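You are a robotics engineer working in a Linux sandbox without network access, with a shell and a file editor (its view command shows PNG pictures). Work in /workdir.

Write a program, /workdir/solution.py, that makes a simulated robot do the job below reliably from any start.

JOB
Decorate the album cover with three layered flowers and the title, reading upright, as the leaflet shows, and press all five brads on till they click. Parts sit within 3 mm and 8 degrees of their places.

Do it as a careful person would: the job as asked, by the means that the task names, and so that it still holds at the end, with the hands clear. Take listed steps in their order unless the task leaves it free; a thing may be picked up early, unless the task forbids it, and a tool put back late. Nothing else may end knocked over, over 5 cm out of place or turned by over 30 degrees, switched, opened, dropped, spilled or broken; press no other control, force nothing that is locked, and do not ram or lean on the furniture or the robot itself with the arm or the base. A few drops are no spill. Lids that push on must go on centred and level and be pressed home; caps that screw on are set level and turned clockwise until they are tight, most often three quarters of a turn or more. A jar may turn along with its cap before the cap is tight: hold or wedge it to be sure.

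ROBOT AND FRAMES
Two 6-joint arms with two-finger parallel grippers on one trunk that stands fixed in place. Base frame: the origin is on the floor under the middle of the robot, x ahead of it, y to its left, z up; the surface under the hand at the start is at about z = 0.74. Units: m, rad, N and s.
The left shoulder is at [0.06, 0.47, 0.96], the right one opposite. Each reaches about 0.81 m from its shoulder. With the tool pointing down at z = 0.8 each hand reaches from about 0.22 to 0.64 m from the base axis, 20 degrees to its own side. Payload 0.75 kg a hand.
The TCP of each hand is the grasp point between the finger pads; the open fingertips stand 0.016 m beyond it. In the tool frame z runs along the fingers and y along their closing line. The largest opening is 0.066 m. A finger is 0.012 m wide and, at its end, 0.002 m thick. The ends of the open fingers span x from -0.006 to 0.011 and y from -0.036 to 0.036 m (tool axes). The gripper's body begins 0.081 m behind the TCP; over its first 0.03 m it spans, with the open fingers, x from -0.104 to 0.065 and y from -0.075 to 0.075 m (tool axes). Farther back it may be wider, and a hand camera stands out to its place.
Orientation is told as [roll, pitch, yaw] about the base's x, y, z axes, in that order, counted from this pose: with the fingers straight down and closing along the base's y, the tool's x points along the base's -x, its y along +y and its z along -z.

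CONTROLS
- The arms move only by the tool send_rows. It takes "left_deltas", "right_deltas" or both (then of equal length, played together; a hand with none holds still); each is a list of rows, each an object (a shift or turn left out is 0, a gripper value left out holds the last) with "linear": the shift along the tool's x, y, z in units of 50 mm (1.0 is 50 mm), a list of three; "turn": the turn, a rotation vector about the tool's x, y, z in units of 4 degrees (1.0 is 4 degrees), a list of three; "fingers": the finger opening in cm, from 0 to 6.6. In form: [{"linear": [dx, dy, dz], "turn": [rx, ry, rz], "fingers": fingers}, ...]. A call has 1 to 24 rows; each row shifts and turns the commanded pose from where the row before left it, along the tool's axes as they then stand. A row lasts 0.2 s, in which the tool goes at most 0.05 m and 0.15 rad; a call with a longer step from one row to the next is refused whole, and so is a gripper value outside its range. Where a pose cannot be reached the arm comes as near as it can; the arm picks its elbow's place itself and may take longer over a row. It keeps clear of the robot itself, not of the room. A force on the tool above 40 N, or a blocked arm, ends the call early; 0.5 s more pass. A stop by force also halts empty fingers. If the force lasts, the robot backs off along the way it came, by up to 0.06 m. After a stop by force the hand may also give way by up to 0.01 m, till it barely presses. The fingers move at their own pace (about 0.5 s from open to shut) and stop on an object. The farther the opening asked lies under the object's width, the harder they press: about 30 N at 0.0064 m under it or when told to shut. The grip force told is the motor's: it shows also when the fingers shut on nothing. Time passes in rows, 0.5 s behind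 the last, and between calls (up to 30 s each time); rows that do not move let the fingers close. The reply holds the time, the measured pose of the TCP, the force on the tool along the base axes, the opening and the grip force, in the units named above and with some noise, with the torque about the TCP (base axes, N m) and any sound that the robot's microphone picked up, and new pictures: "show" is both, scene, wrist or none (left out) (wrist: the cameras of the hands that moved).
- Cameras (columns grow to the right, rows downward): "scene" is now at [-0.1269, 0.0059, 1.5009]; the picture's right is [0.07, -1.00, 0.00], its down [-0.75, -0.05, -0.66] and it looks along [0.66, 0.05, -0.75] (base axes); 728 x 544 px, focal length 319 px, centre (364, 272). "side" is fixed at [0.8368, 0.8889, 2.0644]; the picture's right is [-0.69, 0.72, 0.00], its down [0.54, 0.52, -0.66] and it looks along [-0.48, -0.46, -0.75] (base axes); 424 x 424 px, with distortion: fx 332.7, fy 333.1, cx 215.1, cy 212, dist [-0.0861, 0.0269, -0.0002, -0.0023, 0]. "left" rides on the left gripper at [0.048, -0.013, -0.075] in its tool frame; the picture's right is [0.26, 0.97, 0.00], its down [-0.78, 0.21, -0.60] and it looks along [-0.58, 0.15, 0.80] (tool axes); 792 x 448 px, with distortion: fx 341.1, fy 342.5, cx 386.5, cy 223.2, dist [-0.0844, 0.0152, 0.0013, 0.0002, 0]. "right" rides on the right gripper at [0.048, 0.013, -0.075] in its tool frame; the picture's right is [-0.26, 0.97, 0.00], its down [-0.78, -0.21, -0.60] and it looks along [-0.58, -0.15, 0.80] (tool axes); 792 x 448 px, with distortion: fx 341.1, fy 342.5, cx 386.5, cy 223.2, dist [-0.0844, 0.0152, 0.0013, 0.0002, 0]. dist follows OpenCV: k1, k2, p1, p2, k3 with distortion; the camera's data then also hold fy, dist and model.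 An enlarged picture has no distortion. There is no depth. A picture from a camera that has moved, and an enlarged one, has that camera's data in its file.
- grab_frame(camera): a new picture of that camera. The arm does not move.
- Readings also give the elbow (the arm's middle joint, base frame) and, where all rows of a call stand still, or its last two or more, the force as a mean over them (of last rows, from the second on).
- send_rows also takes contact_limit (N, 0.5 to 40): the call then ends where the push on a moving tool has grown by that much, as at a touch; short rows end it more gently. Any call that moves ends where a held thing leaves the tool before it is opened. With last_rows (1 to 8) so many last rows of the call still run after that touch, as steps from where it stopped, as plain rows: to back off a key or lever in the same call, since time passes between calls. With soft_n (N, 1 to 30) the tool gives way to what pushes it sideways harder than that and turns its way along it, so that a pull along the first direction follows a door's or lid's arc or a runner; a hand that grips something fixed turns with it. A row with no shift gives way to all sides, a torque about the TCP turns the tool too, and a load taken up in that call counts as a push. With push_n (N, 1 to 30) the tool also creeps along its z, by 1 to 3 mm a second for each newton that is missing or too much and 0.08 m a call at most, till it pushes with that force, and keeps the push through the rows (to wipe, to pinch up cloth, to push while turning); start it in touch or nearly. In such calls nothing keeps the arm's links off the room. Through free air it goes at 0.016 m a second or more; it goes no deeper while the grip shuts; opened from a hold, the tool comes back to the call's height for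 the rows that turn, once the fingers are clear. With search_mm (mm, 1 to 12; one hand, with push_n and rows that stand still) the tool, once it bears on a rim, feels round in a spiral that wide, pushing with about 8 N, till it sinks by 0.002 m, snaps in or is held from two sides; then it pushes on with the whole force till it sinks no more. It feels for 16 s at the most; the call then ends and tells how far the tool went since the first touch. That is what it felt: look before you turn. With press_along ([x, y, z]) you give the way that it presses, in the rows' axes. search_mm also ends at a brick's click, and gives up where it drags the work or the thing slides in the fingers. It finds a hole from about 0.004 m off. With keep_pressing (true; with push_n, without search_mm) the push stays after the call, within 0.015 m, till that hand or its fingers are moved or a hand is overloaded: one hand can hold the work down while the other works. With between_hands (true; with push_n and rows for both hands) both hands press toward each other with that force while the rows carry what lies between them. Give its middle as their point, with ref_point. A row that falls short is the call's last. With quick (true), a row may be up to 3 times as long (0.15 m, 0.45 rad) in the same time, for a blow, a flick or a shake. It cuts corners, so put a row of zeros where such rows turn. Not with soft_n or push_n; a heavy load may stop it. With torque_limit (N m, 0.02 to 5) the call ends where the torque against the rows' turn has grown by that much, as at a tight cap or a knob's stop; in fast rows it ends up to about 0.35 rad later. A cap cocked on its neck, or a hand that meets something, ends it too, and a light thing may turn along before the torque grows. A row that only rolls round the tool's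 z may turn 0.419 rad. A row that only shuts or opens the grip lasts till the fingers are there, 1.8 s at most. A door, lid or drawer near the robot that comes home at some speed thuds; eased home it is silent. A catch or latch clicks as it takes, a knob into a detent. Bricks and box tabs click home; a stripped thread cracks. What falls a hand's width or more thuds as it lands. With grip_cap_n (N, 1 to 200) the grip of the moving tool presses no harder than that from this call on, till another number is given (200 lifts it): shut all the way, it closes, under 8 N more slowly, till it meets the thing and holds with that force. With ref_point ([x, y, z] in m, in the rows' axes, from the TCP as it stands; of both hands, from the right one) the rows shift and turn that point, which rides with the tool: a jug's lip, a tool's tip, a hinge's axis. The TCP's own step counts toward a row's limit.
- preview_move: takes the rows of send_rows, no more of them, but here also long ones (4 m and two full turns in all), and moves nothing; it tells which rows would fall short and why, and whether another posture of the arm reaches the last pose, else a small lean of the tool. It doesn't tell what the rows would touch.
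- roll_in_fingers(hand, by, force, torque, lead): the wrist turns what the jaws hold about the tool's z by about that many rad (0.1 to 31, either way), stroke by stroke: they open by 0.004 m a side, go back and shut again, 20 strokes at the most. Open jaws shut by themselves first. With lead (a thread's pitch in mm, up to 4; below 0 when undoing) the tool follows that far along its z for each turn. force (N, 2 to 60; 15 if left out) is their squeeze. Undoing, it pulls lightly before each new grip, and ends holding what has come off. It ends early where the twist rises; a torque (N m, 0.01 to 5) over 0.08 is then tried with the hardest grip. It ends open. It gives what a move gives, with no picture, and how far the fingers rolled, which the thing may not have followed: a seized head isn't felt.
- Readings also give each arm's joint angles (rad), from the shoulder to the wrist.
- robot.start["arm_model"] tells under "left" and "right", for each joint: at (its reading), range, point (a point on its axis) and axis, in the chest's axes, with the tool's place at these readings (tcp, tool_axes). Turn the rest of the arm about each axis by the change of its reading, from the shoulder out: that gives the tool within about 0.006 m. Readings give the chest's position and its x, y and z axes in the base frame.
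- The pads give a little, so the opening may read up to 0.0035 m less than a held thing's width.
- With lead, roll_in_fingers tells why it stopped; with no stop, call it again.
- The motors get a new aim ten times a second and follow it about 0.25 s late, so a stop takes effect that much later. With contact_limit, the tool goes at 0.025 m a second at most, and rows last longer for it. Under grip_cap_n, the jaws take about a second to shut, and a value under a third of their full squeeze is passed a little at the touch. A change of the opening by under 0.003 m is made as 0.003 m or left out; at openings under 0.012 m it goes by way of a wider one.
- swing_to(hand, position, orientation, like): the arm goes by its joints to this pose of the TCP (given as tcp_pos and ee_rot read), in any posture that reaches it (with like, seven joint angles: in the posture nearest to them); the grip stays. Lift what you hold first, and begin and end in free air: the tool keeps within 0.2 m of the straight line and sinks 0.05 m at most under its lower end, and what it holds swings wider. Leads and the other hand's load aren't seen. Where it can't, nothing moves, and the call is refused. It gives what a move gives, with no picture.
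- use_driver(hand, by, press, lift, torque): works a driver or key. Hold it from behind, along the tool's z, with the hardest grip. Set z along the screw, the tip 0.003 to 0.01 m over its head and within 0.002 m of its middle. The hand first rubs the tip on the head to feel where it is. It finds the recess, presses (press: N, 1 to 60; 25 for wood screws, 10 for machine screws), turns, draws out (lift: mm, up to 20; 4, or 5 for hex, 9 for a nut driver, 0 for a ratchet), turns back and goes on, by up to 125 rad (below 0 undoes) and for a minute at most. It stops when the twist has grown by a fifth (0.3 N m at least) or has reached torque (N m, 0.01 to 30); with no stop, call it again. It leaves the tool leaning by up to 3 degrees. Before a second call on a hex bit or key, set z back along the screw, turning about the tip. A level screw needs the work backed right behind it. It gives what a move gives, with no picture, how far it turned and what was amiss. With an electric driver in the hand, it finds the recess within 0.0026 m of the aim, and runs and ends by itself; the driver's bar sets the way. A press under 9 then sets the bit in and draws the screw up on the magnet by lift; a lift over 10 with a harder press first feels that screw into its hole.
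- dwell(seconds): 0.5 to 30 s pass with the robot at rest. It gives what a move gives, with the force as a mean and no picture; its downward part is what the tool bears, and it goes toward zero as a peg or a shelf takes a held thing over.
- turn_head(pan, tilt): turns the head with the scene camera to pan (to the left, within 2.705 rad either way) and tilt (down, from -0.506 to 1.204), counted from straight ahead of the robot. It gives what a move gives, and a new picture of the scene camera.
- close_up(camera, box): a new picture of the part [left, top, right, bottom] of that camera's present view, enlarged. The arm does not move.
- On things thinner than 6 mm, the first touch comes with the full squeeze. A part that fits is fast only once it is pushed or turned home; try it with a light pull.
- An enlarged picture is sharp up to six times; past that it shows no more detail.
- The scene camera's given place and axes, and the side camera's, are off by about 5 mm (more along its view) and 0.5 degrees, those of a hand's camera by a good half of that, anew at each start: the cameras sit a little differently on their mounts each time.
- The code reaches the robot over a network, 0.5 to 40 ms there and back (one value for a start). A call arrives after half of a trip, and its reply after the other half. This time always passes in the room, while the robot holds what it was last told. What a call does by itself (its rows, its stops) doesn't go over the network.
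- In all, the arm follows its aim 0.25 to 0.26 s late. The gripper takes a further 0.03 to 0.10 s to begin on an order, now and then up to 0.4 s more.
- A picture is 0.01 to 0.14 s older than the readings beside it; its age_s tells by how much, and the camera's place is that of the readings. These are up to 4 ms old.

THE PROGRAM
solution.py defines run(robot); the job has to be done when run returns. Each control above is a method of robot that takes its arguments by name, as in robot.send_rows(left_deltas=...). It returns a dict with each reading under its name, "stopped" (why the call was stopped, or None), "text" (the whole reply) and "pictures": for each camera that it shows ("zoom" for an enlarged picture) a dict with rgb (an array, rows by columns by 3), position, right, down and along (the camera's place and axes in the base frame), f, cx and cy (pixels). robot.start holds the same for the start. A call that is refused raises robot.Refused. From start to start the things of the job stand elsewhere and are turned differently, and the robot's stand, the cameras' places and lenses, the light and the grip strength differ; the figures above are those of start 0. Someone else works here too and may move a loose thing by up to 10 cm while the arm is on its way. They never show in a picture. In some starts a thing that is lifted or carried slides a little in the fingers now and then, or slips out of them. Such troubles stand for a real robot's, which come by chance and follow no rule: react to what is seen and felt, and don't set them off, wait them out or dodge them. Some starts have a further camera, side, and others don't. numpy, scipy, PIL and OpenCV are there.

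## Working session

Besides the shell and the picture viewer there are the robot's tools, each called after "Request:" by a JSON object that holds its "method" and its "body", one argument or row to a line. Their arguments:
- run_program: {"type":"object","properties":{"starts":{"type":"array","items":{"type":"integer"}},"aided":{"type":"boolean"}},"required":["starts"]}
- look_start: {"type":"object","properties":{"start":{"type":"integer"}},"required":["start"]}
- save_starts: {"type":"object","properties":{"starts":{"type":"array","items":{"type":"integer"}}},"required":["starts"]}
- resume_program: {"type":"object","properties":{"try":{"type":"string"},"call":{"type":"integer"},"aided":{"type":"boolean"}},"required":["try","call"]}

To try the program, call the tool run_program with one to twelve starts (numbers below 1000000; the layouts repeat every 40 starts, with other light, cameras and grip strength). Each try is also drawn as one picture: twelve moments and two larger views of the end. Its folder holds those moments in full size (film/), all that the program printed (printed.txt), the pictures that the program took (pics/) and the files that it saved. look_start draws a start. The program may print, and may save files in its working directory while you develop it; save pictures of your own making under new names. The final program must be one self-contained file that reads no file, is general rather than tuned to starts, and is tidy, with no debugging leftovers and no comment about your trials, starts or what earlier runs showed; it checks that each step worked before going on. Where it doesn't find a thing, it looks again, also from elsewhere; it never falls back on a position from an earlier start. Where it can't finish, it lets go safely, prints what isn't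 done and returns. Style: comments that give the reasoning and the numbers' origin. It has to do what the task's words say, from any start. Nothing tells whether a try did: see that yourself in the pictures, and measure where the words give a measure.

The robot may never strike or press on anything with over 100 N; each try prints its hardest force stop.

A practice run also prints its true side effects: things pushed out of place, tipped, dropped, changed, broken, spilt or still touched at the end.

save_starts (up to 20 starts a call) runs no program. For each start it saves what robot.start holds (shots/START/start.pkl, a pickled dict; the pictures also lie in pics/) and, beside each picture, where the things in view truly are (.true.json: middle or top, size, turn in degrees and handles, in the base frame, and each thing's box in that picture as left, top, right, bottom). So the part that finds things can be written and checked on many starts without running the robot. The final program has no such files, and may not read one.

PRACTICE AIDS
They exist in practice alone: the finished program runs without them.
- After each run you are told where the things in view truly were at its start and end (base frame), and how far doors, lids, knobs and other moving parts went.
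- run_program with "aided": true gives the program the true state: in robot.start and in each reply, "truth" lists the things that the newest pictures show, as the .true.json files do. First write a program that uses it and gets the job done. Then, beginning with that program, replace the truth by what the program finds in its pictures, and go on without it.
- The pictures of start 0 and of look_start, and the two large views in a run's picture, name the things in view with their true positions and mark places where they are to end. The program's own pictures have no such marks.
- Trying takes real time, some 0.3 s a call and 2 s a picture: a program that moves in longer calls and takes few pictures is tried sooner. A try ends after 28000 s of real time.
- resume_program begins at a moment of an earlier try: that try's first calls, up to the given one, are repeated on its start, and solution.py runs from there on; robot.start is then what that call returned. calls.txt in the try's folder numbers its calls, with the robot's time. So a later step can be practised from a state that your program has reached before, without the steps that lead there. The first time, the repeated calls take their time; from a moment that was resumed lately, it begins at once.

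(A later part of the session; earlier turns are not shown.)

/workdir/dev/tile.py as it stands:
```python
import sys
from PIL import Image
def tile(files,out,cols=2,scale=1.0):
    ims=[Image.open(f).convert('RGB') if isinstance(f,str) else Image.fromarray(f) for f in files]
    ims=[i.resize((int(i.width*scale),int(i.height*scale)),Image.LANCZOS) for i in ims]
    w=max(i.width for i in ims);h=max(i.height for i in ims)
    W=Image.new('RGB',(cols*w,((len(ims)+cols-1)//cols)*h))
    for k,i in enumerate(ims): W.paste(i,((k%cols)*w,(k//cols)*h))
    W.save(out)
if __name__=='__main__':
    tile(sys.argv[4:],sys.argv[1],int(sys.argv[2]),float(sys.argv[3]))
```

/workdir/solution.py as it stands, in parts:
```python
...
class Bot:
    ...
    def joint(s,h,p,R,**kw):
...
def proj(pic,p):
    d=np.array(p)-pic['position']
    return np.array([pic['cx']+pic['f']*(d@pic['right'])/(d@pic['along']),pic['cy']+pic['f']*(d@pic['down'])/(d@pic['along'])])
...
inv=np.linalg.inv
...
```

```bash
mkdir -p /workdir/src; cd /workdir; cat > src/a_geometry.py <<'EOF'
"""Decorate the album cover: three layered flowers, the title plate and five brads.

The arms are soft and their readings are off by millimetres and degrees, while a hole has to
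meet a post within little more than a millimetre. So nothing is done by dead reckoning:

* The head camera maps the board: its printed grid, the ferns on the cover, posts and parts.
* Each hand picture is matched to that map, which tells where the hand truly is. The readings
  are corrected from these sightings and then bridge the last few centimetres.
* Each part is measured where it lies, again in the fingers, and once more in its place.

Lengths are in mm and angles in rad, headings and tilts in degrees. Poses are 4 x 4 matrices,
mostly in the board's frame: origin in the middle of its top, x away from the robot, z up.
"""
import itertools

import cv2
import numpy as np
from numpy.linalg import inv, norm
from scipy.ndimage import gaussian_filter1d
from scipy.spatial.transform import Rotation


class Trouble(Exception):
    """A step did not work out; the caller looks again and tries anew."""


# ---------------------------------------------------------------------------------------------
# Geometry
# ---------------------------------------------------------------------------------------------

X, Y, Z = range(3)


def frame(rotation, position):
    pose = np.eye(4)
    pose[:3, :3], pose[:3, 3] = rotation, position
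    return pose


def shift(x, y, z):
    return frame(np.eye(3), (x, y, z))


def turn(axis, angle):
    """The turn about a coordinate axis; an array of angles gives an array of poses."""
    pose = np.tile(np.eye(4), np.shape(angle) + (1, 1))
    a, b = (axis + 1) % 3, (axis + 2) % 3
    pose[..., a, a] = pose[..., b, b] = np.cos(angle)
    pose[..., b, a], pose[..., a, b] = np.sin(angle), -np.sin(angle)
    return pose


def apply(pose, points):
    return np.asarray(points, float) @ pose[:3, :3].T + pose[:3, 3]


def twist(pose):
    """Shift and rotation vector of a pose."""
    return np.r_[pose[:3, 3], Rotation.from_matrix(pose[:3, :3]).as_rotvec()]


def from_twist(values):
    return frame(Rotation.from_rotvec(values[3:]).as_matrix(), values[:3])


def nudged(pose, values):
    """The pose shifted, and turned about its own origin, along the outer axes."""
    return frame(from_twist(values)[:3, :3] @ pose[:3, :3], pose[:3, 3] + values[:3])


def between(start, end, count):
    """So many even steps along the straight way, the last one being `end`."""
    step = twist(inv(start) @ end) / count
    return [start @ from_twist(step * k) for k in range(1, count + 1)]


def at_height(pose, z):
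    return shift(0, 0, z - pose[Z, 3]) @ pose


def yaw_of(pose):
    return np.arctan2(pose[Y, X], pose[X, X])


def wrapped(angle, period=2 * np.pi):
    return (angle + period / 2) % period - period / 2


def ring(radius, z, count=48):
    angle = np.arange(count) * 2 * np.pi / count
    return np.c_[radius * np.cos(angle), radius * np.sin(angle), np.full(count, float(z))]


def attitude(heading, tilt):
    """The tool leaning by `tilt`, fingers toward `heading`, with the hand camera on top.

    At a tilt of 30 degrees that camera looks straight down on what the fingers hold.
    """
    return turn(Z, np.radians(heading)) @ turn(Y, -np.radians(tilt)) @ turn(X, np.pi)
EOF
cat > src/b_arm.py <<'EOF'


# ---------------------------------------------------------------------------------------------
# Arms
# ---------------------------------------------------------------------------------------------

class Chain:
    """Kinematics of one arm in the base frame; the dimensions are those of its arm_model."""

    UPPER, FORE, HAND = 305.85, 300.0, 199.74
    RAISED = 1.3748                     # slope of the upper arm when the shoulder reads zero

    def __init__(self, hand):
        self.sign = -1 if hand == "left" else 1     # the left arm counts its rolls backward
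        self.shoulder = np.array([60.2, -470.0 * self.sign, 959.9])

    def links(self, q):
        """The TCP's pose, and a point and the direction of each joint's axis."""
        joints = ((Z, q[0], 0), (Y, q[1] - self.RAISED, self.UPPER),
                  (Y, q[2] + self.RAISED - np.pi / 2, self.FORE),
                  (X, q[3], 0), (Y, q[4], 0), (X, q[5], self.HAND))
        pose, points, axes = shift(*self.shoulder), [], []
        for axis, angle, length in joints:
            sign = 1 if axis == Y else self.sign
            points.append(pose[:3, 3])
            axes.append(sign * pose[:3, axis])
            pose = pose @ turn(axis, sign * angle) @ shift(length, 0, 0)
        return pose @ turn(Y, np.pi / 2), np.array(points), np.array(axes)

    def pose(self, q):
        return self.links(q)[0]

    def jacobian(self, q):
        """Shift and turn of the TCP, along the tool's axes, per rad of each joint."""
        pose, points, axes = self.links(q)
        return np.c_[np.cross(axes, pose[:3, 3] - points) @ pose[:3, :3], axes @ pose[:3, :3]].T

    def joints(self, pose):
        """Joint angles for one or many TCP poses, elbow up; out of reach the arm is straight."""
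        wrist = pose[..., :3, 3] - self.HAND * pose[..., :3, Z] - self.shoulder
        waist = np.arctan2(wrist[..., Y], wrist[..., X])
        excess = (wrist ** 2).sum(-1) - self.UPPER ** 2 - self.FORE ** 2
        bend = np.arccos(np.clip(excess / (2 * self.UPPER * self.FORE), -1, 1))
        slope = (np.arctan2(wrist[..., Z], norm(wrist[..., :2], axis=-1))
                 + np.arctan2(self.FORE * np.sin(bend), self.UPPER + self.FORE * np.cos(bend)))
        rest = turn(Y, slope - bend) @ turn(Z, -waist) @ pose @ turn(Y, -np.pi / 2)
        return np.stack([self.sign * waist, self.RAISED - slope, bend + np.pi / 2 - self.RAISED,
                         self.sign * np.arctan2(rest[..., Y, X], -rest[..., Z, X]),
                         np.arccos(np.clip(rest[..., X, X], -1, 1)),
                         self.sign * np.arctan2(rest[..., X, Y], rest[..., X, Z])], -1)


class Correction:
    """Where the tool truly is, relative to its reading, learnt from the hand's pictures.

    A Gaussian process: each joint has an offset that drifts with the posture, and the board and
    the camera's mount are a little off. It is exact at the latest sighting.
    """

    JOINT, DRIFT = 0.03, 0.008                          # rad; the tool is off by 2 to 6 degrees
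    BOARD = 8.0                                         # the head camera's error at the board
    MOUNT = np.diag([3.0] * 3 + [0.008] * 3) ** 2
    NOISE = np.diag([0.5] * 3 + [0.004] * 3) ** 2

    def __init__(self, chain):
        self.chain = chain
        self.sightings = []
        self.known = self.weights = None
        self.rest = np.zeros(6)

    def describe(self, q):
        return q, self.chain.jacobian(q), np.r_[self.chain.pose(q)[:3, :3].T, np.zeros((3, 3))]

    def covariance(self, q, jacobian, axes):
        """Between the error in this posture and the errors in all the sighted ones."""
        postures, jacobians, frames = self.known
        share = self.JOINT ** 2 + self.DRIFT ** 2 * np.exp(-((postures - q)[:, :5] ** 2).sum(1))
        return np.hstack(share[:, None, None] * (jacobian @ jacobians.transpose(0, 2, 1))
                         + self.BOARD ** 2 * (axes @ frames.transpose(0, 2, 1)) + self.MOUNT)

    def add(self, q, error):
        self.sightings = self.sightings[-39:] + [(self.describe(q), twist(error))]
        described, errors = zip(*self.sightings)
        self.known = [np.array(column) for column in zip(*described)]
        table = np.vstack([self.covariance(*entry) for entry in described])
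        self.weights = np.linalg.solve(table + np.kron(np.eye(len(errors)), self.NOISE),
                                       np.concatenate(errors))
        self.rest = errors[-1] - table[-6:] @ self.weights

    def at(self, q):
        if not self.sightings:
            return np.eye(4)
        return from_twist(self.covariance(*self.describe(q)) @ self.weights + self.rest)


class Arm:
    """One arm, steered by its "toe": the point midway between the fingertips' lower corners."""

    WIDEST = 66.0
    # A joint comes to rest SAG + PLAY short of its aim when it has moved up its scale, and
    # SAG - PLAY when down: weight and friction. These typical values are refined while working.
    SAG = np.array([0, -9, 0, 0, -2, 0]) / 1000
    PLAY = np.array([2.5, 20, 10, 2, 3, 3.5]) / 1000

    def __init__(self, robot, hand):
        self.robot, self.hand = robot, hand
        self.chain = Chain(hand)
        self.correction = Correction(self.chain)
        self.board = np.eye(4)                      # the board's pose, once it has been found
        self.toe = shift(-2, 0, 16)                 # from the TCP; measured in the first pictures
        self.lag = np.array([self.SAG - self.PLAY, self.SAG + self.PLAY])
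        self.take(robot.start)
        self.aim = self.reading
        camera = inv(self.reading) @ told_pose(robot.start["pictures"][hand])
        self.mount = frame(camera[:3, :3], (48, 13 * self.chain.sign, -75))

    def take(self, reply):
        """Keep the readings of a reply."""
        self.reply = reply
        angles = Rotation.from_euler("xyz", reply[self.hand + "_ee_rot"])
        self.reading = frame(angles.as_matrix() @ np.diag([-1, 1, -1]),
                             1000 * np.array(reply[self.hand + "_tcp_pos"]))
        self.q = self.chain.joints(self.reading)
        self.width = 1000 * reply[self.hand + "_width"]

    @property
    def tool(self):
        return inv(self.board) @ self.reading @ self.correction.at(self.q)

    @property
    def pose(self):
        return self.tool @ self.toe

    def sighted(self, camera):
        """Learn from a picture that has shown the hand camera's true pose."""
        self.correction.add(self.q, inv(self.reading) @ self.board @ camera @ inv(self.mount))

    def joints_for(self, pose):
        """The joint readings at which the toe truly has this pose."""
        tool = self.board @ pose @ inv(self.toe)
        q = self.chain.joints(tool)
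        for _ in range(4):
            q = self.chain.joints(tool @ inv(self.correction.at(q)))
        return q

    def send(self, aims, fingers=None, **options):
        """Lead the commanded TCP through these poses (base frame), within the limits of a row."""
        rows = []
        for aim in aims:
            way = twist(inv(self.aim) @ aim)
            for pose in between(self.aim, aim, 1 + int(max(norm(way[:3]) / 49, norm(way[3:]) / 0.148))):
                step = twist(inv(self.aim) @ pose).round(9)
                rows.append({"linear": (step[:3] / 50).tolist(),
                             "turn": (np.degrees(step[3:]) / 4).tolist()})
                self.aim = pose
        if fingers is not None:
            rows[0]["fingers"] = float(np.clip(fingers, 0, self.WIDEST)) / 10
        for first in range(0, len(rows), 24):
            self.take(self.robot.send_rows(**{self.hand + "_deltas": rows[first:first + 24]}, **options))
            if self.reply["stopped"]:
                self.aim = self.reading
                raise Trouble(f"the {self.hand} arm was stopped: {self.reply['stopped']}")

    def follow(self, path, **options):
        """Go through these joint angles, aiming ahead of each joint by as much as it lags."""
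        start, aims, way = self.q, [], np.zeros(6)
        for before, q in zip([start] + path, path):
            way = np.clip(way + (q - before) / 0.001, -1, 1)
            lead = self.lag.mean(0) + way * (self.lag[1] - self.lag[0]) / 2
            aims.append(self.chain.pose(q + lead))
        self.send(aims, **options)

    def line(self, goal, step=20.0, **options):
        """Move the toe along a straight line."""
        way = twist(inv(self.pose) @ goal)
        count = 1 + int(max(norm(way[:3]) / step, norm(way[3:]) / 0.1))
        self.follow([self.joints_for(pose) for pose in between(self.pose, goal, count)], **options)

    def travel(self, goal, **options):
        """Go a long way by the joints, which keeps them in range, and never dip on the way."""
        start, end = self.q, self.joints_for(goal)
        heights = self.pose[Z, 3], goal[Z, 3]
        # With the camera on top the last joint is near one end of its range; to get to the other
        # end the hand spins once round, which swings the fingers and their load lower.
        arch = 45 if abs(end[5] - start[5]) > 2 else 0
        count = 2 + int(max(norm(goal[:3, 3] - self.pose[:3, 3]) / 42, abs(end - start).max() / 0.14))
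        path = []
        for share in np.arange(1, count) / count:
            q = start + share * (end - start)
            tool = self.chain.pose(q)
            height = (inv(self.board) @ tool @ self.correction.at(q) @ self.toe)[Z, 3]
            wanted = np.interp(share, (0, 1), heights) + arch * min(1, 5 * share, 5 - 5 * share)
            path.append(self.chain.joints(shift(0, 0, max(0, wanted - height)) @ tool))
        self.follow(path + [end], **options)

    def swing(self, q):
        """Let the robot find its own way to these joint angles, well above the work."""
        self.aim = self.chain.pose(q)
        angles = Rotation.from_matrix(self.aim[:3, :3] @ np.diag([-1, 1, -1])).as_euler("xyz")
        self.take(self.robot.swing_to(hand=self.hand, position=(self.aim[:3, 3] / 1000).tolist(),
                                      orientation=angles.tolist(), like=np.insert(q, 2, 0).tolist()))
EOF
cat > src/c_view.py <<'EOF'


# ---------------------------------------------------------------------------------------------
# Pictures and the map of the board
# ---------------------------------------------------------------------------------------------

# The kit, as measured on it. The board lies on the table and the cover in brackets on the board.
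TABLE_HEIGHT = 740.0
BOARD_HALF, BOARD_THICKNESS = np.array([165.0, 345.0]), 18.0
COVER_MIDDLE, COVER_HALF, COVER_TOP = np.array([40.0, 0.0]), 102.5, 3.0
SPINE = 14.0                            # the brown strip along the cover's left edge
GRID_PITCH, GRID_ORIGIN = 25.42, np.array([0.1, -12.7])


def told_pose(picture):
    """The camera's pose in the base frame, as the robot believes it to be."""
    axes = np.array([picture["right"], picture["down"], picture["along"]]).T
    return frame(Rotation.from_matrix(axes).as_matrix(), 1000 * np.array(picture["position"]))


def lattice(middle, half, spacing):
    """Points of a level patch round `middle`; rows run along x and columns along y."""
    counts = np.ceil(np.broadcast_to(half, 2) / spacing - 1e-6)
    x, y = np.meshgrid(*[np.arange(-n, n + 1) * spacing for n in counts], indexing="ij")
    return np.stack([x, y, np.zeros_like(x)], -1) + middle


class View:
    """A picture with its lens and its camera's pose."""

    def __init__(self, picture, pose):
        self.rgb = np.asarray(picture["rgb"], np.float32)
        self.size = np.array(self.rgb.shape[1::-1])
        self.pose = pose
        self.focal = np.array([picture["f"], picture.get("fy", picture["f"])])
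        self.centre = np.array([picture["cx"], picture["cy"]]) - 0.5
        self.distortion = np.array(picture.get("dist", np.zeros(5)), float)
        self.free = np.ones(self.rgb.shape[:2], np.float32)     # 0 where the fingers are
        self.grey = None                                        # the board's colour in this camera

    def project(self, points):
        local = apply(inv(self.pose), points)
        depth = np.maximum(local[..., Z], 1.0)
        x, y = local[..., X] / depth, local[..., Y] / depth
        k1, k2, p1, p2, k3 = self.distortion
        r = np.minimum(x * x + y * y, 4)
        gain = 1 + r * (k1 + r * (k2 + r * k3))
        return self.centre + self.focal * np.stack(
            [x * gain + 2 * p1 * x * y + p2 * (r + 2 * x * x),
             y * gain + 2 * p2 * x * y + p1 * (r + 2 * y * y)], -1)

    def at(self, pixels, layer=None):
        """The picture, or another layer of its size, at these pixels (two axes of them at most)."""
        grid = np.float32(pixels).reshape(-1, pixels.shape[-2], 2)
        if layer is None:
            values = cv2.remap(self.rgb, grid, None, cv2.INTER_LINEAR, borderMode=cv2.BORDER_REPLICATE)
            return values.reshape(pixels.shape[:-1] + (3,))
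        return cv2.remap(layer, grid, None, cv2.INTER_NEAREST).reshape(pixels.shape[:-1])

    def colours(self, points):
        return self.at(self.project(points))

    def shows(self, points):
        return self.at(self.project(points), self.free) > 0

    def off_centre(self, point):
        """0 in the middle of the picture, 1 at its border."""
        return abs(2 * self.project(point) / self.size - 1).max()


def fit_pose(pose, residuals, scale, spread):
    """One robust Gauss-Newton step; `spread` is how freely each of the six components may move."""
    now = residuals(pose)
    weights = np.repeat(1 / (scale + (now ** 2).sum(1) / scale), now.shape[1])
    slopes = np.array([(residuals(nudged(pose, probe * 1e-4)) - now).ravel() * 1e4
                       for probe in np.diag(spread)]).T * weights[:, None]
    step = np.linalg.solve(slopes.T @ slopes + np.eye(6), -slopes.T @ (now.ravel() * weights))
    return nudged(pose, step * spread)


class BoardMap:
    """Marks by which a camera finds its pose: the grid's crossings and patches of the ferns."""

    SPACING, HALF = 0.4, 7.2            # a mark is 37 x 37 samples, about as fine as the pictures

    def __init__(self, views):
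        """Map the board from enlarged pictures of the head camera, and correct their pose."""
        line = np.exp(-0.5 * (lattice(0, self.HALF, self.SPACING)[..., :2] / 0.5) ** 2)
        cross = np.float32(line.max(-1))
        cross -= cv2.GaussianBlur(cross, (0, 0), 3)
        self.marks = [(point, cross)
                      for point in lattice((*GRID_ORIGIN, 0), BOARD_HALF, GRID_PITCH).reshape(-1, 3)
                      if (abs(point[:2]) < BOARD_HALF - 8).all()
                      and abs(point[:2] - COVER_MIDDLE).max() > COVER_HALF + 10]
        points, misses = self.register(views, 10)
        # The printed lines are not quite evenly spaced: put each where it is seen.
        for point, _ in self.marks:
            for axis in (X, Y):
                same = abs(points[:, axis] - point[axis]) < 2
                point[axis] += np.median(misses[same, axis]) if same.any() else 0
        for point in lattice((*COVER_MIDDLE, COVER_TOP), 94, 9.4).reshape(-1, 3):
            view = min(views, key=lambda view: view.off_centre(point))
            patch = view.colours(lattice(point, self.HALF + 8 * self.SPACING, self.SPACING))
            pattern, inner = self.relief(patch)[8:-8, 8:-8], patch[8:-8, 8:-8] / view.grey
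            detail = np.linalg.eigvalsh(np.cov([slope.ravel() for slope in np.gradient(pattern)]))
            # Only flat, green patches with detail in every direction: no posts, no blank cloth.
            if detail[0] > 1e-4 and (inner[..., 1] > 1.08 * inner[..., 0]).mean() > 0.995:
                self.marks.append((point, pattern))

    @staticmethod
    def relief(patch):
        """Fine light and dark detail, free of shadows and of the picture's brightness."""
        light = np.log(patch @ np.float32([0.4, 0.5, 0.1]) + 8)
        return np.clip(cv2.GaussianBlur(light, (0, 0), 0.7) - cv2.GaussianBlur(light, (0, 0), 3),
                       -0.12, 0.12)

    def matches(self, view, reach):
        """Each mark that is found within `reach`, with the camera's ray to it."""
        shown = view.shows(np.array([point for point, _ in self.marks]))
        for point, pattern in itertools.compress(self.marks, shown):
            if point[Z] == 0 and reach > GRID_PITCH / 2:
                continue                # so far off, one crossing cannot be told from the next
            patch = self.relief(view.colours(lattice(point, self.HALF + reach, self.SPACING)))
            score = cv2.matchTemplate(patch, pattern, cv2.TM_CCOEFF_NORMED)
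            i, j = np.unravel_index(score.argmax(), score.shape)
            if score[i, j] > 0.5 and 0 < min(i, j) and max(i, j) < len(score) - 1:
                before, peak, after = np.array([score[i - 1:i + 2, j], score[i, j - 1:j + 2]]).T
                place = (i, j) + (before - after) / (2 * (before - 2 * peak + after) - 1e-9)
                seen = point + (*(place - len(score) // 2) * self.SPACING, 0)
                yield point, apply(inv(view.pose), seen)

    def register(self, views, reach):
        """Correct the pose that these views share. Gives the matched marks and their misses."""
        def misses(pose):
            rays = local @ pose[:3, :3].T
            return (pose[:3, 3] + rays * (points - pose[:3, 3])[:, Z:] / rays[:, Z:] - points)[:, :2]

        pose = views[0].pose
        for within in (reach, 4, 1.6):
            found = [match for view in views for match in self.matches(view, within)]
            if len(found) < 6:
                raise Trouble("too little of the board is in view")
            points, local = map(np.array, zip(*found))
            for scale in np.geomspace(within, 0.2, 10):
                pose = fit_pose(pose, misses, scale, [20] * 3 + [0.1] * 3)
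            for view in views:
                view.pose = pose
        good = norm(misses(pose), axis=1) < 0.8
        if good.sum() < max(6, 0.6 * len(good)):
            raise Trouble("the picture does not match the board")
        squares = points[good & (points[:, Z] == 0)] + (5, 5, 0)
        greys = np.vstack([view.colours(squares)[view.shows(squares)] for view in views]) if len(squares) else []
        for view in views:
            view.grey = np.median(greys, 0) if len(greys) > 4 else view.grey
        return points[good], misses(pose)[good]


def find_board(picture):
    """The board's pose in the base frame, from the green cover on it; None if that isn't seen."""
    view = View(picture, told_pose(picture))
    spacing, top = 2.0, TABLE_HEIGHT + BOARD_THICKNESS
    points = lattice((550, 0, top + COVER_TOP), (400, 600), spacing)
    red, green, blue = np.moveaxis(cv2.GaussianBlur(view.colours(points), (0, 0), 1) + 8, -1, 0)
    mask = np.uint8((green > 1.05 * red) & (green * green > 1.5 * red * blue) & view.shows(points))
    mask = cv2.morphologyEx(mask, cv2.MORPH_OPEN, np.ones((3, 3), np.uint8))
    for contour in cv2.findContours(mask, cv2.RETR_EXTERNAL, cv2.CHAIN_APPROX_NONE)[0]:
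        outline = np.float32(points[contour[:, 0, 1], contour[:, 0, 0], :2])
        middle, sides, angle = cv2.minAreaRect(outline)
        if (abs(np.array(sides) - (2 * COVER_HALF - SPINE / 2)).max() < 22
                and cv2.contourArea(outline) > 0.8 * sides[0] * sides[1]):
            yaw = np.radians(wrapped(angle, 90))
            return shift(*middle, top) @ turn(Z, yaw) @ shift(*(-COVER_MIDDLE + (0, SPINE / 2)), 0)
    return None
EOF
cat > dev/build.py <<'EOF'
import glob,sys
src=''.join(open(f).read() for f in sorted(glob.glob('/workdir/src/*.py')))
if __name__=='__main__':
    open('/workdir/solution.py','w').write(src+''.join('\n\n'+open('/workdir/dev/'+f).read() for f in sys.argv[1:]))
EOF
cat > dev/env.py <<'EOF'
import sys,glob,json,pickle,os,time
sys.path.insert(0,'/workdir/dev')
for _f in sorted(glob.glob('/workdir/src/*.py')): exec(compile(open(_f).read(),_f,'exec'))
from tile import tile
from plot import panel
from PIL import Image
np.set_printoptions(suppress=True,linewidth=200,precision=2)
def things(s):
    out=[]
    for f in glob.glob(f'/workdir/shots/{s%40}/pics/*.true.json'):
        for t in json.load(open(f))['things']:
            if 'centre' in t and not any(o['name']==t['name'] and o['centre']==t['centre'] for o in out): out.append(t)
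    return out
def true_board(s): return np.r_[[t for t in things(s) if 'board' in t['name']][0]['centre'][:2],.758]*1000
EOF
cat > dev/t1.py <<'EOF'
from env import *
for s in range(40):
    st=pickle.load(open(f'shots/{s}/start.pkl','rb')); B=find_board(st['pictures']['scene'])
    print(s,true_board(s)[:2],None if B is None else ((B[:3,3]-true_board(s))[:2].round(0),round(np.degrees(yaw_of(B)),1)),st['head pan, tilt'],end=' | ' if s%2==0 else '\n')
EOF
python dev/t1.py
```

```text
0 [465.  30.] (array([ 0., -6.]), np.float64(0.0)) [0.073, 0.853] | 1 [465. -20.] (array([-6.,  7.]), np.float64(0.9)) [0.031, 1.026]
2 [465.  80.] (array([ 6., -1.]), np.float64(0.0)) [0.209, 0.908] | 3 [515. -70.] (array([ 7., -5.]), np.float64(0.0)) [0.047, 0.817]
4 [515.  80.] (array([-10.,  10.]), np.float64(0.0)) [-0.124, 0.894] | 5 [515. -20.] (array([3., 5.]), np.float64(0.0)) [0.047, 0.724]
6 [515.  80.] (array([-1.,  3.]), np.float64(0.0)) [-0.115, 0.937] | 7 [515. -20.] (array([-12.,  -4.]), np.float64(0.0)) [-0.192, 0.675]
8 [515.  80.] (array([-2.,  2.]), np.float64(0.0)) [0.232, 0.829] | 9 [415.  30.] (array([0., 3.]), np.float64(0.0)) [0.072, 0.986]
10 [415. -70.] (array([-17.,   3.]), np.float64(0.0)) [-0.185, 0.939] | 11 [415.  30.] (array([-4.,  8.]), np.float64(0.0)) [-0.084, 0.953]
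12 [465. -70.] (array([-3.,  7.]), np.float64(0.0)) [0.077, 0.923] | 13 [465. -20.] (array([-8.,  1.]), np.float64(0.0)) [-0.115, 1.016]
14 [ 415. -120.] (array([-8.,  7.]), np.float64(0.0)) [-0.389, 0.853] | 15 [ 415. -120.] (array([-4.,  2.]), np.float64(0.0)) [-0.26, 0.834]
16 [415. -70.] (array([-1., -3.]), np.float64(0.0)) [-0.195, 0.838] | 17 [465. -20.] (array([-9., -5.]), np.float64(0.0)) [-0.009, 0.857]
18 [465.  30.] (array([3., 0.]), np.float64(0.0)) [0.014, 0.909] | 19 [415. -20.] (array([-13.,  14.]), np.float64(0.0)) [-0.262, 1.031]
20 [ 415. -120.] (array([ 6., -1.]), np.float64(0.0)) [-0.302, 0.988] | 21 [465. -20.] (array([-11.,   2.]), np.float64(0.0)) [-0.161, 1.035]
22 [565.  30.] (array([ 2., -3.]), np.float64(0.0)) [-0.072, 0.895] | 23 [465. -20.] (array([-10.,  -1.]), np.float64(0.0)) [0.037, 0.885]
24 [465.  30.] (array([-2.,  9.]), np.float64(0.0)) [0.279, 0.951] | 25 [415. -20.] (array([-2.,  8.]), np.float64(0.0)) [-0.087, 0.88]
26 [465. -20.] (array([-2., -2.]), np.float64(0.0)) [-0.161, 0.777] | 27 [465.  80.] (array([ 2., -9.]), np.float64(0.0)) [0.312, 0.787]
28 [465.  30.] (array([-25.,   7.]), np.float64(0.0)) [0.005, 0.963] | 29 [515. -20.] (array([-6., -2.]), np.float64(0.0)) [0.093, 1.044]
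30 [ 515. -120.] (array([-6.,  2.]), np.float64(0.0)) [0.009, 0.934] | 31 [465. -20.] (array([-16.,  11.]), np.float64(0.0)) [-0.26, 0.979]
32 [ 465. -120.] (array([-7.,  3.]), np.float64(0.0)) [-0.278, 0.956] | 33 [415. -20.] (array([-10.,  -1.]), np.float64(0.0)) [0.258, 0.955]
34 [465. -20.] (array([ 5., -9.]), np.float64(0.0)) [-0.115, 0.995] | 35 [465. -20.] (array([-8.,  4.]), np.float64(0.0)) [0.066, 1.012]
36 [415. -20.] (array([-13.,   4.]), np.float64(0.0)) [-0.166, 0.97] | 37 [415. -70.] (array([-10.,   7.]), np.float64(0.0)) [0.051, 0.913]
38 [465. -20.] (array([-12.,  -1.]), np.float64(-0.9)) [0.255, 0.937] | 39 [465. -70.] (array([7., 2.]), np.float64(0.0)) [-0.12, 1.079]
```

```bash
cd /workdir; python - <<'EOF'
s=open('src/b_arm.py').read()
s=s.replace('''    def swing(self, q):''','''    def settle(self, goal, across, height, point=(0, 0, 0), angle=0.03):
        """Correct until `point` (toe frame) is this close to where the goal puts it.

        Every move lands a little off, and the big joints move in jerks. So each correction
        uses the lightest joints that can make it, at the price of a slight lean.
        """
        tolerance = np.array([across, across, height, angle, angle, angle])
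        for _ in range(14):
            now, wanted = self.pose @ shift(*point), goal @ shift(*point)
            miss = np.r_[wanted[:3, 3] - now[:3, 3], twist(wanted @ inv(now))[3:]] / tolerance
            if max(norm(miss[:2]), abs(miss[Z]), norm(miss[3:])) < 1:
                return
            slopes = self.slopes(point) / tolerance[:, None]
            for joints in ([3, 4, 5], [0, 3, 4, 5], [0, 2, 3, 4, 5], list(range(6))):
                step = np.zeros(6)
                weights = np.array([3, 3, 1.5, 1, 1, 1])
                step[joints] = np.linalg.lstsq(slopes[:, joints] * weights[:, None], miss * weights, rcond=None)[0]
                if norm(miss - slopes @ step) < 0.8:
                    break
            self.follow([self.q + step])
        raise Trouble(f"the {self.hand} hand does not come to rest where it should")

    def slopes(self, point):
        """Shift and turn of `point` (toe frame), along the board's axes, per rad of each joint."""
        shifts, turns = self.tool[:3, :3] @ self.chain.jacobian(self.q).reshape(2, 3, 6)
        lever = apply(self.pose, point) - self.tool[:3, 3]
        return np.r_[shifts + np.cross(turns.T, lever).T, turns]

    def swing(self, q):''')
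open('src/b_arm.py','w').write(s)
EOF
cat > dev/rec.py <<'EOF'
import pickle, time, traceback
LOG=[]
def NOTE(tag,**d): LOG.append(dict(tag=tag,call=Recorder.n,npic=Recorder.npic,**d))
class Recorder:
    n=0; npic=0
    def __init__(s,robot):
        s.r=robot; s.start=robot.start; s.Refused=robot.Refused; s.spent={}
        NOTE('start',reply=s.slim(robot.start,False))
    def slim(s,reply,count=True):
        d={k:v for k,v in reply.items() if k not in('pictures','arm_model')}
        d['pictures']={}
        for c,p in (reply.get('pictures') or {}).items():
            if count: p['index']=Recorder.npic; Recorder.npic+=1
            d['pictures'][c]={k:v for k,v in p.items() if k!='rgb'}
        return d
    def __getattr__(s,name):
        def call(**kw):
            t=time.time(); Recorder.n+=1; reply=getattr(s.r,name)(**kw); key=name+('+pic' if reply.get('pictures') else '')
            s.spent[key]=s.spent.get(key,np.zeros(2))+[1,time.time()-t]
            NOTE('call',name=name,kw=kw,reply=s.slim(reply)); return reply
        return call
_follow=Arm.follow
def follow(self,path,**kw):
    q0=self.q; lag=self.lag.copy()
    try: _follow(self,path,**kw)
    finally: NOTE('follow',hand=self.hand,q0=q0,goal=path[-1],prev=([q0]+path)[-2],n=len(path),aim=self.chain.joints(self.aim),q=self.q,lag=lag,kw=kw,pose=self.pose,width=self.width,who=[f.name for f in traceback.extract_stack()[-5:-1]])
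Arm.follow=follow
_vinit=View.__init__
def vinit(self,picture,pose): _vinit(self,picture,pose); self.index=picture.get('index')
View.__init__=vinit
_run=run
def run(robot):
    r=Recorder(robot); t=time.time(); c=time.process_time()
    try: _run(r)
    except Exception: print(traceback.format_exc()[-1200:])
    finally:
        pickle.dump(LOG,open('log.pkl','wb'))
        print('real',round(time.time()-t),'cpu',round(time.process_time()-c),{k:v.round().astype(int).tolist() for k,v in r.spent.items()})
EOF
cat > dev/x1.py <<'EOF'
def run(robot):
    arms={h:Arm(robot,h) for h in('left','right')}
    for a in arms.values(): a.swing(np.array([0.1,-0.35,2.3,0,1.0,-2.6]))
    pic=robot.grab_frame(camera='scene')['pictures']['scene']; B=find_board(pic); whole=View(pic,inv(B)@told_pose(pic))
    def zoom(pts):
        uv=whole.project(pts); c=(uv.min(0)+uv.max(0))/2; half=((uv.max(0)-c)/whole.size).max()*whole.size; c=np.clip(c,half,whole.size-half)
        p=robot.close_up(camera='scene',box=np.r_[c-half,c+half].round().astype(int).tolist())['pictures']['zoom']; return View(p,inv(B)@told_pose(p))
    views=[zoom(lattice((x,y,0),(100,100),100).reshape(-1,3)*[1,1.25,1]-[0,y*.25,0]) for y in(230,0,-230) for x in(-75,115)]
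    bm=BoardMap(views); NOTE('map',B=B,pose=views[0].pose,grey=views[0].grey,pics=[v.index for v in views],n=len(bm.marks))
    zoom(np.array([[200,300,-18],[200,-300,-18],[330,280,250],[330,-280,250]]))
    def look(a):
        a.send([a.aim],show='wrist'); v=View(a.reply['pictures'][a.hand],a.tool@a.mount); before=a.pose
        try:
            pts,m=bm.register([v],11 if a.correction.sightings else 45); a.sighted(v.pose)
            NOTE('look',hand=a.hand,pic=v.index,pose=v.pose,q=a.q,reading=a.reading,grey=v.grey,n=len(pts),width=a.width,jump=twist(inv(before)@a.pose))
        except Trouble as e: print(a.hand,e)
    def pose(a,p,side):
        best=None
        for t in (30,25,35,20,40,15,10,43):
            for d in (20,30,45):
                r=apply(B,p)-a.chain.shoulder; hd=np.degrees(np.arctan2(r[1],r[0]))+side*d
                T=shift(*p)@attitude(hd,t); q=a.joints_for(T)
                if q[2]>.5 and q[4]>.35 and abs(q[5])<2.95: return T
    for h,a in arms.items():
        a.board=B; s=-a.chain.sign
        for p in ([(0,40,75),(-15,58,45),(-100,20,45),(-100,175,45),(-10,265,45),(80,175,45),(-120,100,45)] if s>0 else [(0,-40,75),(-10,-82,45),(-10,-170,45),(80,-250,45),(150,-200,45),(-10,-250,45),(-100,-250,45),(-100,-150,45),(30,-70,45)]):
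            T=pose(a,p,s)
            if T is None: continue
            a.travel(T); look(a)
        try:
            for dz in (-15,-25,-12,-27):
                n=Recorder.n; a.settle(shift(0,0,dz)@T,.6,1.); NOTE('settled',n=Recorder.n-n)
            a.send([a.aim],fingers=12); look(a)
            for z in (10,6,3,0,-3,-6,-12,-20,-30):
                a.follow([a.joints_for(at_height(T,z))]); a.send([a.aim]*2); NOTE('press',hand=h,z=z,q=a.q,aim=a.chain.joints(a.aim),pose=a.pose,reply=a.reply|{'pictures':0})
        except Trouble as e: print(e)
        a.line(T); a.line(at_height(T,90)); a.swing(np.array([0.1,-0.35,2.3,0,1.0,-2.6]))
EOF
python dev/build.py x1.py rec.py
```

```text
(no output)
```

Request:
{"method": "run_program", "body": {
  "starts": [4],
  "aided": true
}}

```text
start 4: the program ran to its end; ended at 98 s after 90 calls; force stops 0; side effects: none; picture: runs/010_start4/film.png
truly, at the start (base frame, m): large paper rosette middle [0.595, 0.345, 0.772], turned -90.0 degrees; large paper rosette middle [0.415, 0.345, 0.772], turned -90.0 degrees; large paper rosette middle [0.505, 0.345, 0.772], turned -90.0 degrees; medium paper rosette middle [0.415, 0.255, 0.772], turned -90.0 degrees; medium paper rosette middle [0.505, 0.255, 0.772], turned -90.0 degrees; medium paper rosette middle [0.595, 0.255, 0.772], turned -90.0 degrees; small paper rosette middle [0.505, -0.17, 0.772], turned -90.0 degrees; small paper rosette middle [0.595, -0.17, 0.772], turned -90.0 degrees; small paper rosette middle [0.415, -0.17, 0.772], turned -90.0 degrees; title plate middle [0.4, 0.08, 0.77], turned -90.0 degrees; copper brad middle [0.402, -0.212, 0.763], turned 90.0 degrees; copper brad middle [0.352, -0.2, 0.763], turned 114.0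 degrees; cover project board middle [0.515, 0.08, 0.757], turned -90.0 degrees; fern album cover middle [0.555, 0.08, 0.769], turned -90.0 degrees
truly, at the end (base frame, m): large paper rosette middle [0.595, 0.345, 0.772], turned -90.0 degrees; large paper rosette middle [0.415, 0.345, 0.772], turned -90.0 degrees; large paper rosette middle [0.505, 0.345, 0.772], turned -90.0 degrees; medium paper rosette middle [0.415, 0.255, 0.772], turned -90.0 degrees; medium paper rosette middle [0.505, 0.255, 0.772], turned -90.0 degrees; medium paper rosette middle [0.595, 0.255, 0.772], turned -90.0 degrees; small paper rosette middle [0.505, -0.17, 0.772], turned -90.0 degrees; small paper rosette middle [0.595, -0.17, 0.772], turned -90.0 degrees; small paper rosette middle [0.415, -0.17, 0.772], turned -90.0 degrees; title plate middle [0.4, 0.08, 0.77], turned -90.0 degrees; copper brad middle [0.402, -0.212, 0.763], turned 90.0 degrees; copper brad middle [0.563, -0.042, 0.763], turned 1.0 degrees; copper brad middle [0.499, -0.146, 0.763], turned -168.0 degrees
the left hand does not come to rest where it should
the right hand does not come to rest where it should
real 138 cpu 13 {'swing_to': [4, 9], 'grab_frame+pic': [1, 2], 'close_up+pic': [7, 9], 'send_rows': [62, 71], 'send_rows+pic': [16, 34]}
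```

```bash
cd /workdir; cat >> dev/env.py <<'EOF'
class Run:
    def __init__(s,n):
        s.dir=sorted(glob.glob(f'/workdir/runs/{int(n):03d}_*'))[0] if '_' not in str(n) else '/workdir/runs/'+n
        s.start=int(s.dir.split('start')[1]); s.log=pickle.load(open(s.dir+'/log.pkl','rb'))
        s.files=[f for f in sorted(glob.glob(s.dir+'/pics/*.png'),key=lambda f:(int(os.path.basename(f).split('_')[0]),f)) if not os.path.basename(f).startswith('000')]
        s.meta=[(p,d) for d in s.log if d['tag']=='call' for p in d['reply']['pictures'].values()]
    def __getitem__(s,tag): return [d for d in s.log if d['tag']==tag]
    def pic(s,i): return dict(s.meta[i][0],rgb=np.array(Image.open(s.files[i]).convert('RGB')))
    def truth(s,i): return s.meta[i][1]['reply'].get('truth')
def runs(a,b=None): return [Run(os.path.basename(d)) for d in sorted(glob.glob('/workdir/runs/*')) if a<=int(os.path.basename(d).split('_')[0])<=(b or a) and os.path.exists(d+'/log.pkl')]
EOF
cat > dev/t2.py <<'EOF'
from env import *
r=Run(sys.argv[1]); print(len(r.files),len(r.meta))
np.set_printoptions(precision=1)
for d in r.log:
    if d['tag']=='look': print(d['hand'],d['n'],d['jump'][:3],np.degrees(d['jump'][3:]),d['grey'],d['q'].round(2).tolist())
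    if d['tag']=='follow' and 'settle' in d['who']: print('  want',(d['goal']-d['q0'])*1000,'got',(d['q']-d['q0'])*1000,'lag',(d['aim']-d['q'])*1000,d['pose'][:3,3])
    if d['tag']=='settled': print(d['n'])
EOF
python dev/t2.py 10
```

```text
24 24
left 183 [ -8.  -16.1  -3.6] [ 0.9 -1.8 -1.2] [174.3 166.3 143. ] [0.73, 0.58, 1.58, -0.41, 0.56, -2.4]
left 138 [ 0.5 -0.5  0.1] [ 0.3  0.1 -0.1] [173.2 159.1 138.3] [0.75, 0.6, 1.67, -0.53, 0.44, -2.28]
left 51 [-0.4  0.2 -0.1] [ 0.1 -0.   0.1] [174.2 166.9 143.1] [0.92, 0.5, 1.86, -0.64, 0.36, -2.15]
left 71 [ 2.4 -2.1  0.9] [ 0.4  0.3 -0.2] [177.1 170.3 145.6] [0.73, 0.3, 2.22, -1.04, 0.36, -1.52]
left 48 [0.5 0.1 0.2] [-0.1 -0.1  0.1] [176.  167.4 144.1] [0.44, 0.4, 2.04, -0.89, 0.4, -1.7]
left 90 [0.1 0.1 0.4] [-0.1 -0.1 -0. ] [170.1 162.3 137.7] [0.48, 0.66, 1.56, -0.49, 0.47, -2.32]
left 60 [ 0.  -0.4 -0. ] [ 0.2  0.2 -0.1] [170.  163.3 140.8] [0.89, 0.36, 2.11, -0.92, 0.38, -1.66]
  want [  3.7  36.   -2.7 -89.  -27.7  96.2] got [  0.5  48.9  -1.  -94.2 -31.8 102.6] lag [  5.7  -1.9 -11.7   3.2  -0.9  -2.9] [-120.7  102.1   24.4]
  want [  2.5 -13.3  -0.8   9.7   4.  -10.9] got [  1.4  -6.   -1.6  23.5   5.3 -25.6] lag [  3.6 -36.2  -7.4 -11.8  -0.3  11.2] [-121.4  101.7   26.5]
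  want [  1.1  -7.    0.4 -16.2  -1.1  17.2] got [ 1.5 -1.6  0.3 -9.1  0.9 13.7] lag [  2.2 -34.4   4.5  -9.2  -6.9   7. ] [-121.   101.2   27.5]
  want [  8.9   0.  -10.7   6.6  24.8  -3.3] got [  3.2  -0.3  -8.1  23.6  17.7 -26. ] lag [  8.2  -8.7 -12.6 -15.    8.1  19.2] [-120.8  101.5   28.7]
  want [  0.    0.    0.  -15.7  -6.   17.5] got [-0.7  0.5  0.2 -9.8 -7.3 14.8] lag [ 0.7 -9.5 -0.2 -7.9 -3.7  6.3] [-120.3  100.1   28.8]
  want [  7.5   0.    0.  -29.2  13.   30.5] got [  1.9  -0.2   0.4 -25.3   4.9  25.1] lag [ 8.1 -8.8 -0.4 -6.   9.   8.9] [-118.9  100.3   29.9]
  want [ 5.1  0.   0.  -0.6  6.6  1.5] got [ 2.7 -0.2  0.4 -0.5  1.2  2.8] lag [ 4.9 -8.8 -0.4 -1.4  6.4  2.2] [-119.6   99.8   29.9]
7
  want [ -7.   23.3   7.3 -56.1 -33.4  52.4] got [ -7.1  33.6  13.4 -39.7 -32.   35.9] lag [ -2.3   0.7   3.9 -18.4  -6.4  19.9] [-123.8  104.    13.5]
  want [ -0.2 -11.1  -4.9 -16.   -2.   16.5] got [-2.4 -3.5 -6.3 -5.  -3.9  6.6] lag [  1.6 -36.6  -8.7 -13.   -3.1  13.4] [-120.8  101.2   16.7]
  want [  2.1  -7.3   1.1 -11.6   2.   10.1] got [ -0.4  -3.7   9.3 -10.5  -0.5  12.1] lag [  5.  -32.6   1.8  -3.    3.5   1.5] [-122.1  103.7   16.4]
  want [ 10.1   0.  -15.5  11.2  22.5  -8.2] got [ 7.8 -0.3 -9.6  3.1 18.2 -0.9] lag [  4.8  -8.7 -15.9  10.2   5.2 -10.8] [-121.   101.7   18.9]
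  want [  0.    0.    0.  -21.   -6.5  19.6] got [  1.3   0.1   2.9 -31.4  -5.5  30.5] lag [-1.3 -9.1 -2.9  8.4 -6.  -7.4] [-120.3  100.5   19.4]
5
  want [  -7.1  -40.6   -1.4  120.9    6.1 -131.8] got [  -6.9  -36.3    1.8  114.7    0.4 -123.6] lag [ -2.7 -33.3 -13.2   8.2   6.6 -11.7] [-122.6  100.3   29.9]
  want [ 13.2   0.    0.  -85.9  23.9  93.1] got [ 10.7  -0.6   1.2 -75.7  16.9  88.1] lag [  4.9  -8.4  -1.2 -12.2   8.    8.5] [-119.9   99.6   33. ]
2
  want [ -9.6  39.5  -5.2 -24.5 -29.6  17.6] got [ -9.   48.1   0.3 -19.8 -30.5  14.1] lag [ -3.    2.4 -15.5  -6.7  -4.1   7. ] [-123.1  102.6   12.8]
  want [-1.4 -9.1 -4.7 -3.   0.   2. ] got [ -1.8  -3.4  -4.7  19.3  -1.4 -23. ] lag [ -2.1 -34.7 -10.  -24.3  -0.5  28.5] [-122.2  101.1   14.7]
  want [ 10.9   0.  -11.   -9.7  30.5  20.6] got [ 7.3 -1.  -6.5  0.6 23.2  6. ] lag [  6.1  -8.  -14.5 -12.3   8.4  18. ] [-121.3  101.3   16.9]
  want [  0.    0.    0.  -23.5  -4.1  24.6] got [  0.7   0.6   0.7 -18.1  -3.3  24. ] lag [-0.7 -9.6 -0.7 -7.4 -5.8  4.2] [-120.6  100.3   17.2]
  want [  0.    0.    0.  -11.   -0.5   6.7] got [-0.7  0.  -0.6  6.9 -1.2 -7.2] lag [  0.7  -9.    0.6 -19.8  -3.   17.4] [-120.8  100.2   17. ]
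  want [  0.    0.    0.  -13.2   0.2   8.9] got [ 0.   0.   0.6 -1.4 -0.3  1.5] lag [ -0.   -9.   -0.6 -13.9  -1.   10.9] [-120.9  100.3   16.9]
  want [  0.    0.    0.  -15.   -0.1  10.5] got [ 0.   0.3  0.6 -2.  -0.4  2.2] lag [ -0.   -9.3  -0.6 -14.9  -2.2  11.8] [-121.   100.4   16.8]
  want [  0.    0.    0.  -16.7  -0.5  12.1] got [ 0.   0.   0.6 -1.4 -0.3  1.5] lag [ -0.   -9.   -0.6 -17.3  -3.6  14.1] [-121.1  100.5   16.7]
  want [  0.    0.    0.  -18.4  -0.8  13.7] got [-0.2 -0.2  0.3 -0.4 -0.2  0.3] lag [  0.2  -8.8  -0.3 -20.   -4.9  17. ] [-121.1  100.6   16.7]
  want [  0.    0.    0.  -18.8  -1.2  14.1] got [ 0.2  0.3  0.   2.3  0.4 -1. ] lag [ -0.2  -9.3  -0.  -23.1  -6.6  18.6] [-121.3  100.7   16.5]
  want [  5.1   0.    0.  -37.2   8.1  34.8] got [  7.    0.7  -0.2 -47.6   8.2  50.5] lag [  0.6  -9.7   0.2   8.4   0.8 -12.2] [-119.6   99.1   18.3]
  want [ -0.7   0.    0.   11.6   1.8 -16.1] got [-0.2 -0.   4.1 -3.1  0.3  3.2] lag [ -2.2  -9.   -4.1  16.7   2.5 -22.9] [-120.4  100.6   17.4]
  want [ -2.8   0.  -10.4  56.5   3.3 -62.5] got [ -0.6  -0.9  -4.7  58.3   1.  -62.7] lag [ -4.7  -8.1 -15.7   0.3   3.4  -3.3] [-122.9  100.5   16.6]
  want [  0.    0.    0.  -43.3   1.5  43.1] got [  0.    0.8  -0.5 -31.9   0.4  34.2] lag [ -0.   -9.8   0.5 -13.4   2.1  12.3] [-120.6   99.9   17.6]
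right 165 [ -2.  -22.7   1.4] [-3.7  3.2 -2.8] [148.4 138.9 122.4] [0.92, 1.05, 0.68, -0.25, 0.95, -2.64]
right 111 [-1.4 -0.5 -0.1] [ 0.  -0.  -0.2] [119.7 112.   98.9] [0.83, 0.87, 1.12, -0.16, 0.72, -2.65]
right 111 [-0.1  0.2  0.2] [ 0.   0.  -0.1] [129.7 121.7 106.8] [0.73, 0.67, 1.5, -0.24, 0.54, -2.55]
right 69 [ 0.6  0.3 -0.5] [-0.   0.  -0.1] [151.5 143.6 127.2] [0.53, 0.76, 1.32, -0.21, 0.62, -2.59]
right 43 [-0.2 -0.8  0.4] [-0.   0.1 -0.1] [110.4 103.2  89.5] [0.55, 1.07, 0.75, -0.18, 0.8, -2.65]
right 88 [-0.3  0.1 -0.5] [ 0.1  0.  -0.2] [141.9 134.2 119.1] [0.62, 0.54, 1.74, -0.32, 0.43, -2.44]
right 55 [0.3 0.4 0. ] [ 0.1  0.2 -0. ] [152.2 143.4 125. ] [0.79, 0.38, 2.02, -0.65, 0.43, -1.92]
right 35 [ 0.4 -0.4  0.3] [ 0.  -0.   0.1] [141.2 133.3 117.5] [0.88, 0.54, 1.74, -0.33, 0.44, -2.44]
right 157 [-0.4  0.1 -0. ] [-0.1 -0.  -0. ] [132.6 125.3 112. ] [0.8, 1.04, 0.78, -0.13, 0.87, -2.7]
  want [  0.3   0.    4.6   0.4 -27.5   2.4] got [  0.9   2.4   9.3   3.9 -21.6   2.4] lag [  0.1 -11.4   5.3  -2.7 -11.    3.6] [ 27.2 -71.3  25.9]
  want [-1.3  0.  -9.6 -4.5 -1.6  0.7] got [ -2.6  -0.6   3.3   0.8 -10.7  -1.5] lag [ -1.2  -8.4 -22.9  -7.3   4.1   4.6] [ 28.9 -71.2  26. ]
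  want [  1.2   0.  -11.9  -6.    8.2   2.8] got [ 0.5 -0.9 -1.  -2.4 -1.6  1.4] lag [  3.2  -8.1 -20.9  -5.6  10.8   4.8] [ 29.5 -70.6  27.3]
  want [ 0.8  0.  -8.6 -3.8  7.6  1.5] got [ 0.4  0.4 -0.8 -0.2  0.5  0.4] lag [  2.4  -9.4 -17.8  -5.6   8.2   4.6] [ 29.4 -70.5  27.3]
  want [ 0.4  0.  -8.7 -3.5  8.1  0.9] got [-0.   1.2 -3.3  0.2  2.2 -0.4] lag [  1.5 -10.2 -15.3  -5.8   6.9   4.6] [ 29.6 -70.3  27.6]
  want [ 0.5  0.  -8.  -3.4  8.6  0.8] got [ 0.1  0.3 -0.9 -0.   0.6  0.1] lag [  1.7  -9.3 -17.2  -5.4   9.    3.7] [ 29.6 -70.2  27.7]
  want [ 0.4  0.  -7.8 -3.3  8.6  0.7] got [ 0.6  0.7 -5.3 -5.9  7.2  0.5] lag [  0.9  -9.7 -12.5   0.6   2.4   2.4] [ 30.1 -70.7  28.8]
  want [ 0.   0.  -4.1  3.1  3.4 -0.5] got [ 0.6  1.1 -2.7  1.   3.3  1.7] lag [ -0.5 -10.1 -11.4   4.1   1.1  -3.7] [ 29.7 -70.5  28.8]
  want [-0.5  0.  -3.8  2.5  2.4 -2.6] got [-0.1  0.3 -0.4  1.3 -0.5  0.8] lag [ -1.7  -9.3 -13.4   3.2   3.8  -6.9] [ 29.7 -70.2  28.8]
  want [-0.4  0.  -4.   1.2  3.4 -3.5] got [-0.1 -0.3  0.9  0.  -0.6 -0.1] lag [ -1.4  -8.7 -14.9   3.2   5.   -6.9] [ 29.7 -70.3  28.7]
  want [-0.3  0.  -4.3  1.1  3.5 -3.3] got [-0.1  0.4 -0.8  0.1  0.4 -0.2] lag [ -1.1  -9.4 -13.5   3.    4.1  -6.6] [ 29.8 -70.3  28.7]
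  want [-0.2  0.  -4.5  1.1  4.  -3.2] got [0. 0. 0. 0. 0. 0.] lag [ -0.7  -9.  -14.5   3.1   5.   -6.7] [ 29.8 -70.3  28.7]
  want [-0.2  0.  -4.5  1.1  4.  -3.2] got [ 0.   0.1  0.  -0.  -0.2  0. ] lag [ -0.7  -9.1 -14.5   3.1   5.2  -6.8] [ 29.8 -70.3  28.6]
  want [-0.2  0.  -4.8  1.1  4.6 -3.3] got [-0.1  0.4 -0.8  0.1  0.4 -0.2] lag [ -0.6  -9.4 -14.    3.    5.2  -6.6] [ 29.9 -70.3  28.6]
```

```bash
cd /workdir; python - <<'EOF'
s=open('src/b_arm.py').read()
s=s.replace('''            self.follow([self.q + step])
''','''            wanted = self.q + step
            self.follow([wanted])
            for joint in np.flatnonzero(abs(step) > 0.001):
                self.lag[int(step[joint] > 0), joint] += 0.6 * np.clip((wanted - self.q)[joint], -0.015, 0.015)
''')
open('src/b_arm.py','w').write(s)
s=open('dev/x1.py').read()
s=s.replace("""            a.send([a.aim],fingers=12)""","""        except Trouble as e: print(e)
        try:
            a.send([a.aim],fingers=12)""").replace("(-120,100,45)]","(-120,100,45),(30,60,45)]")
open('dev/x1.py','w').write(s)
EOF
python dev/build.py x1.py rec.py
```

```text
(no output)
```

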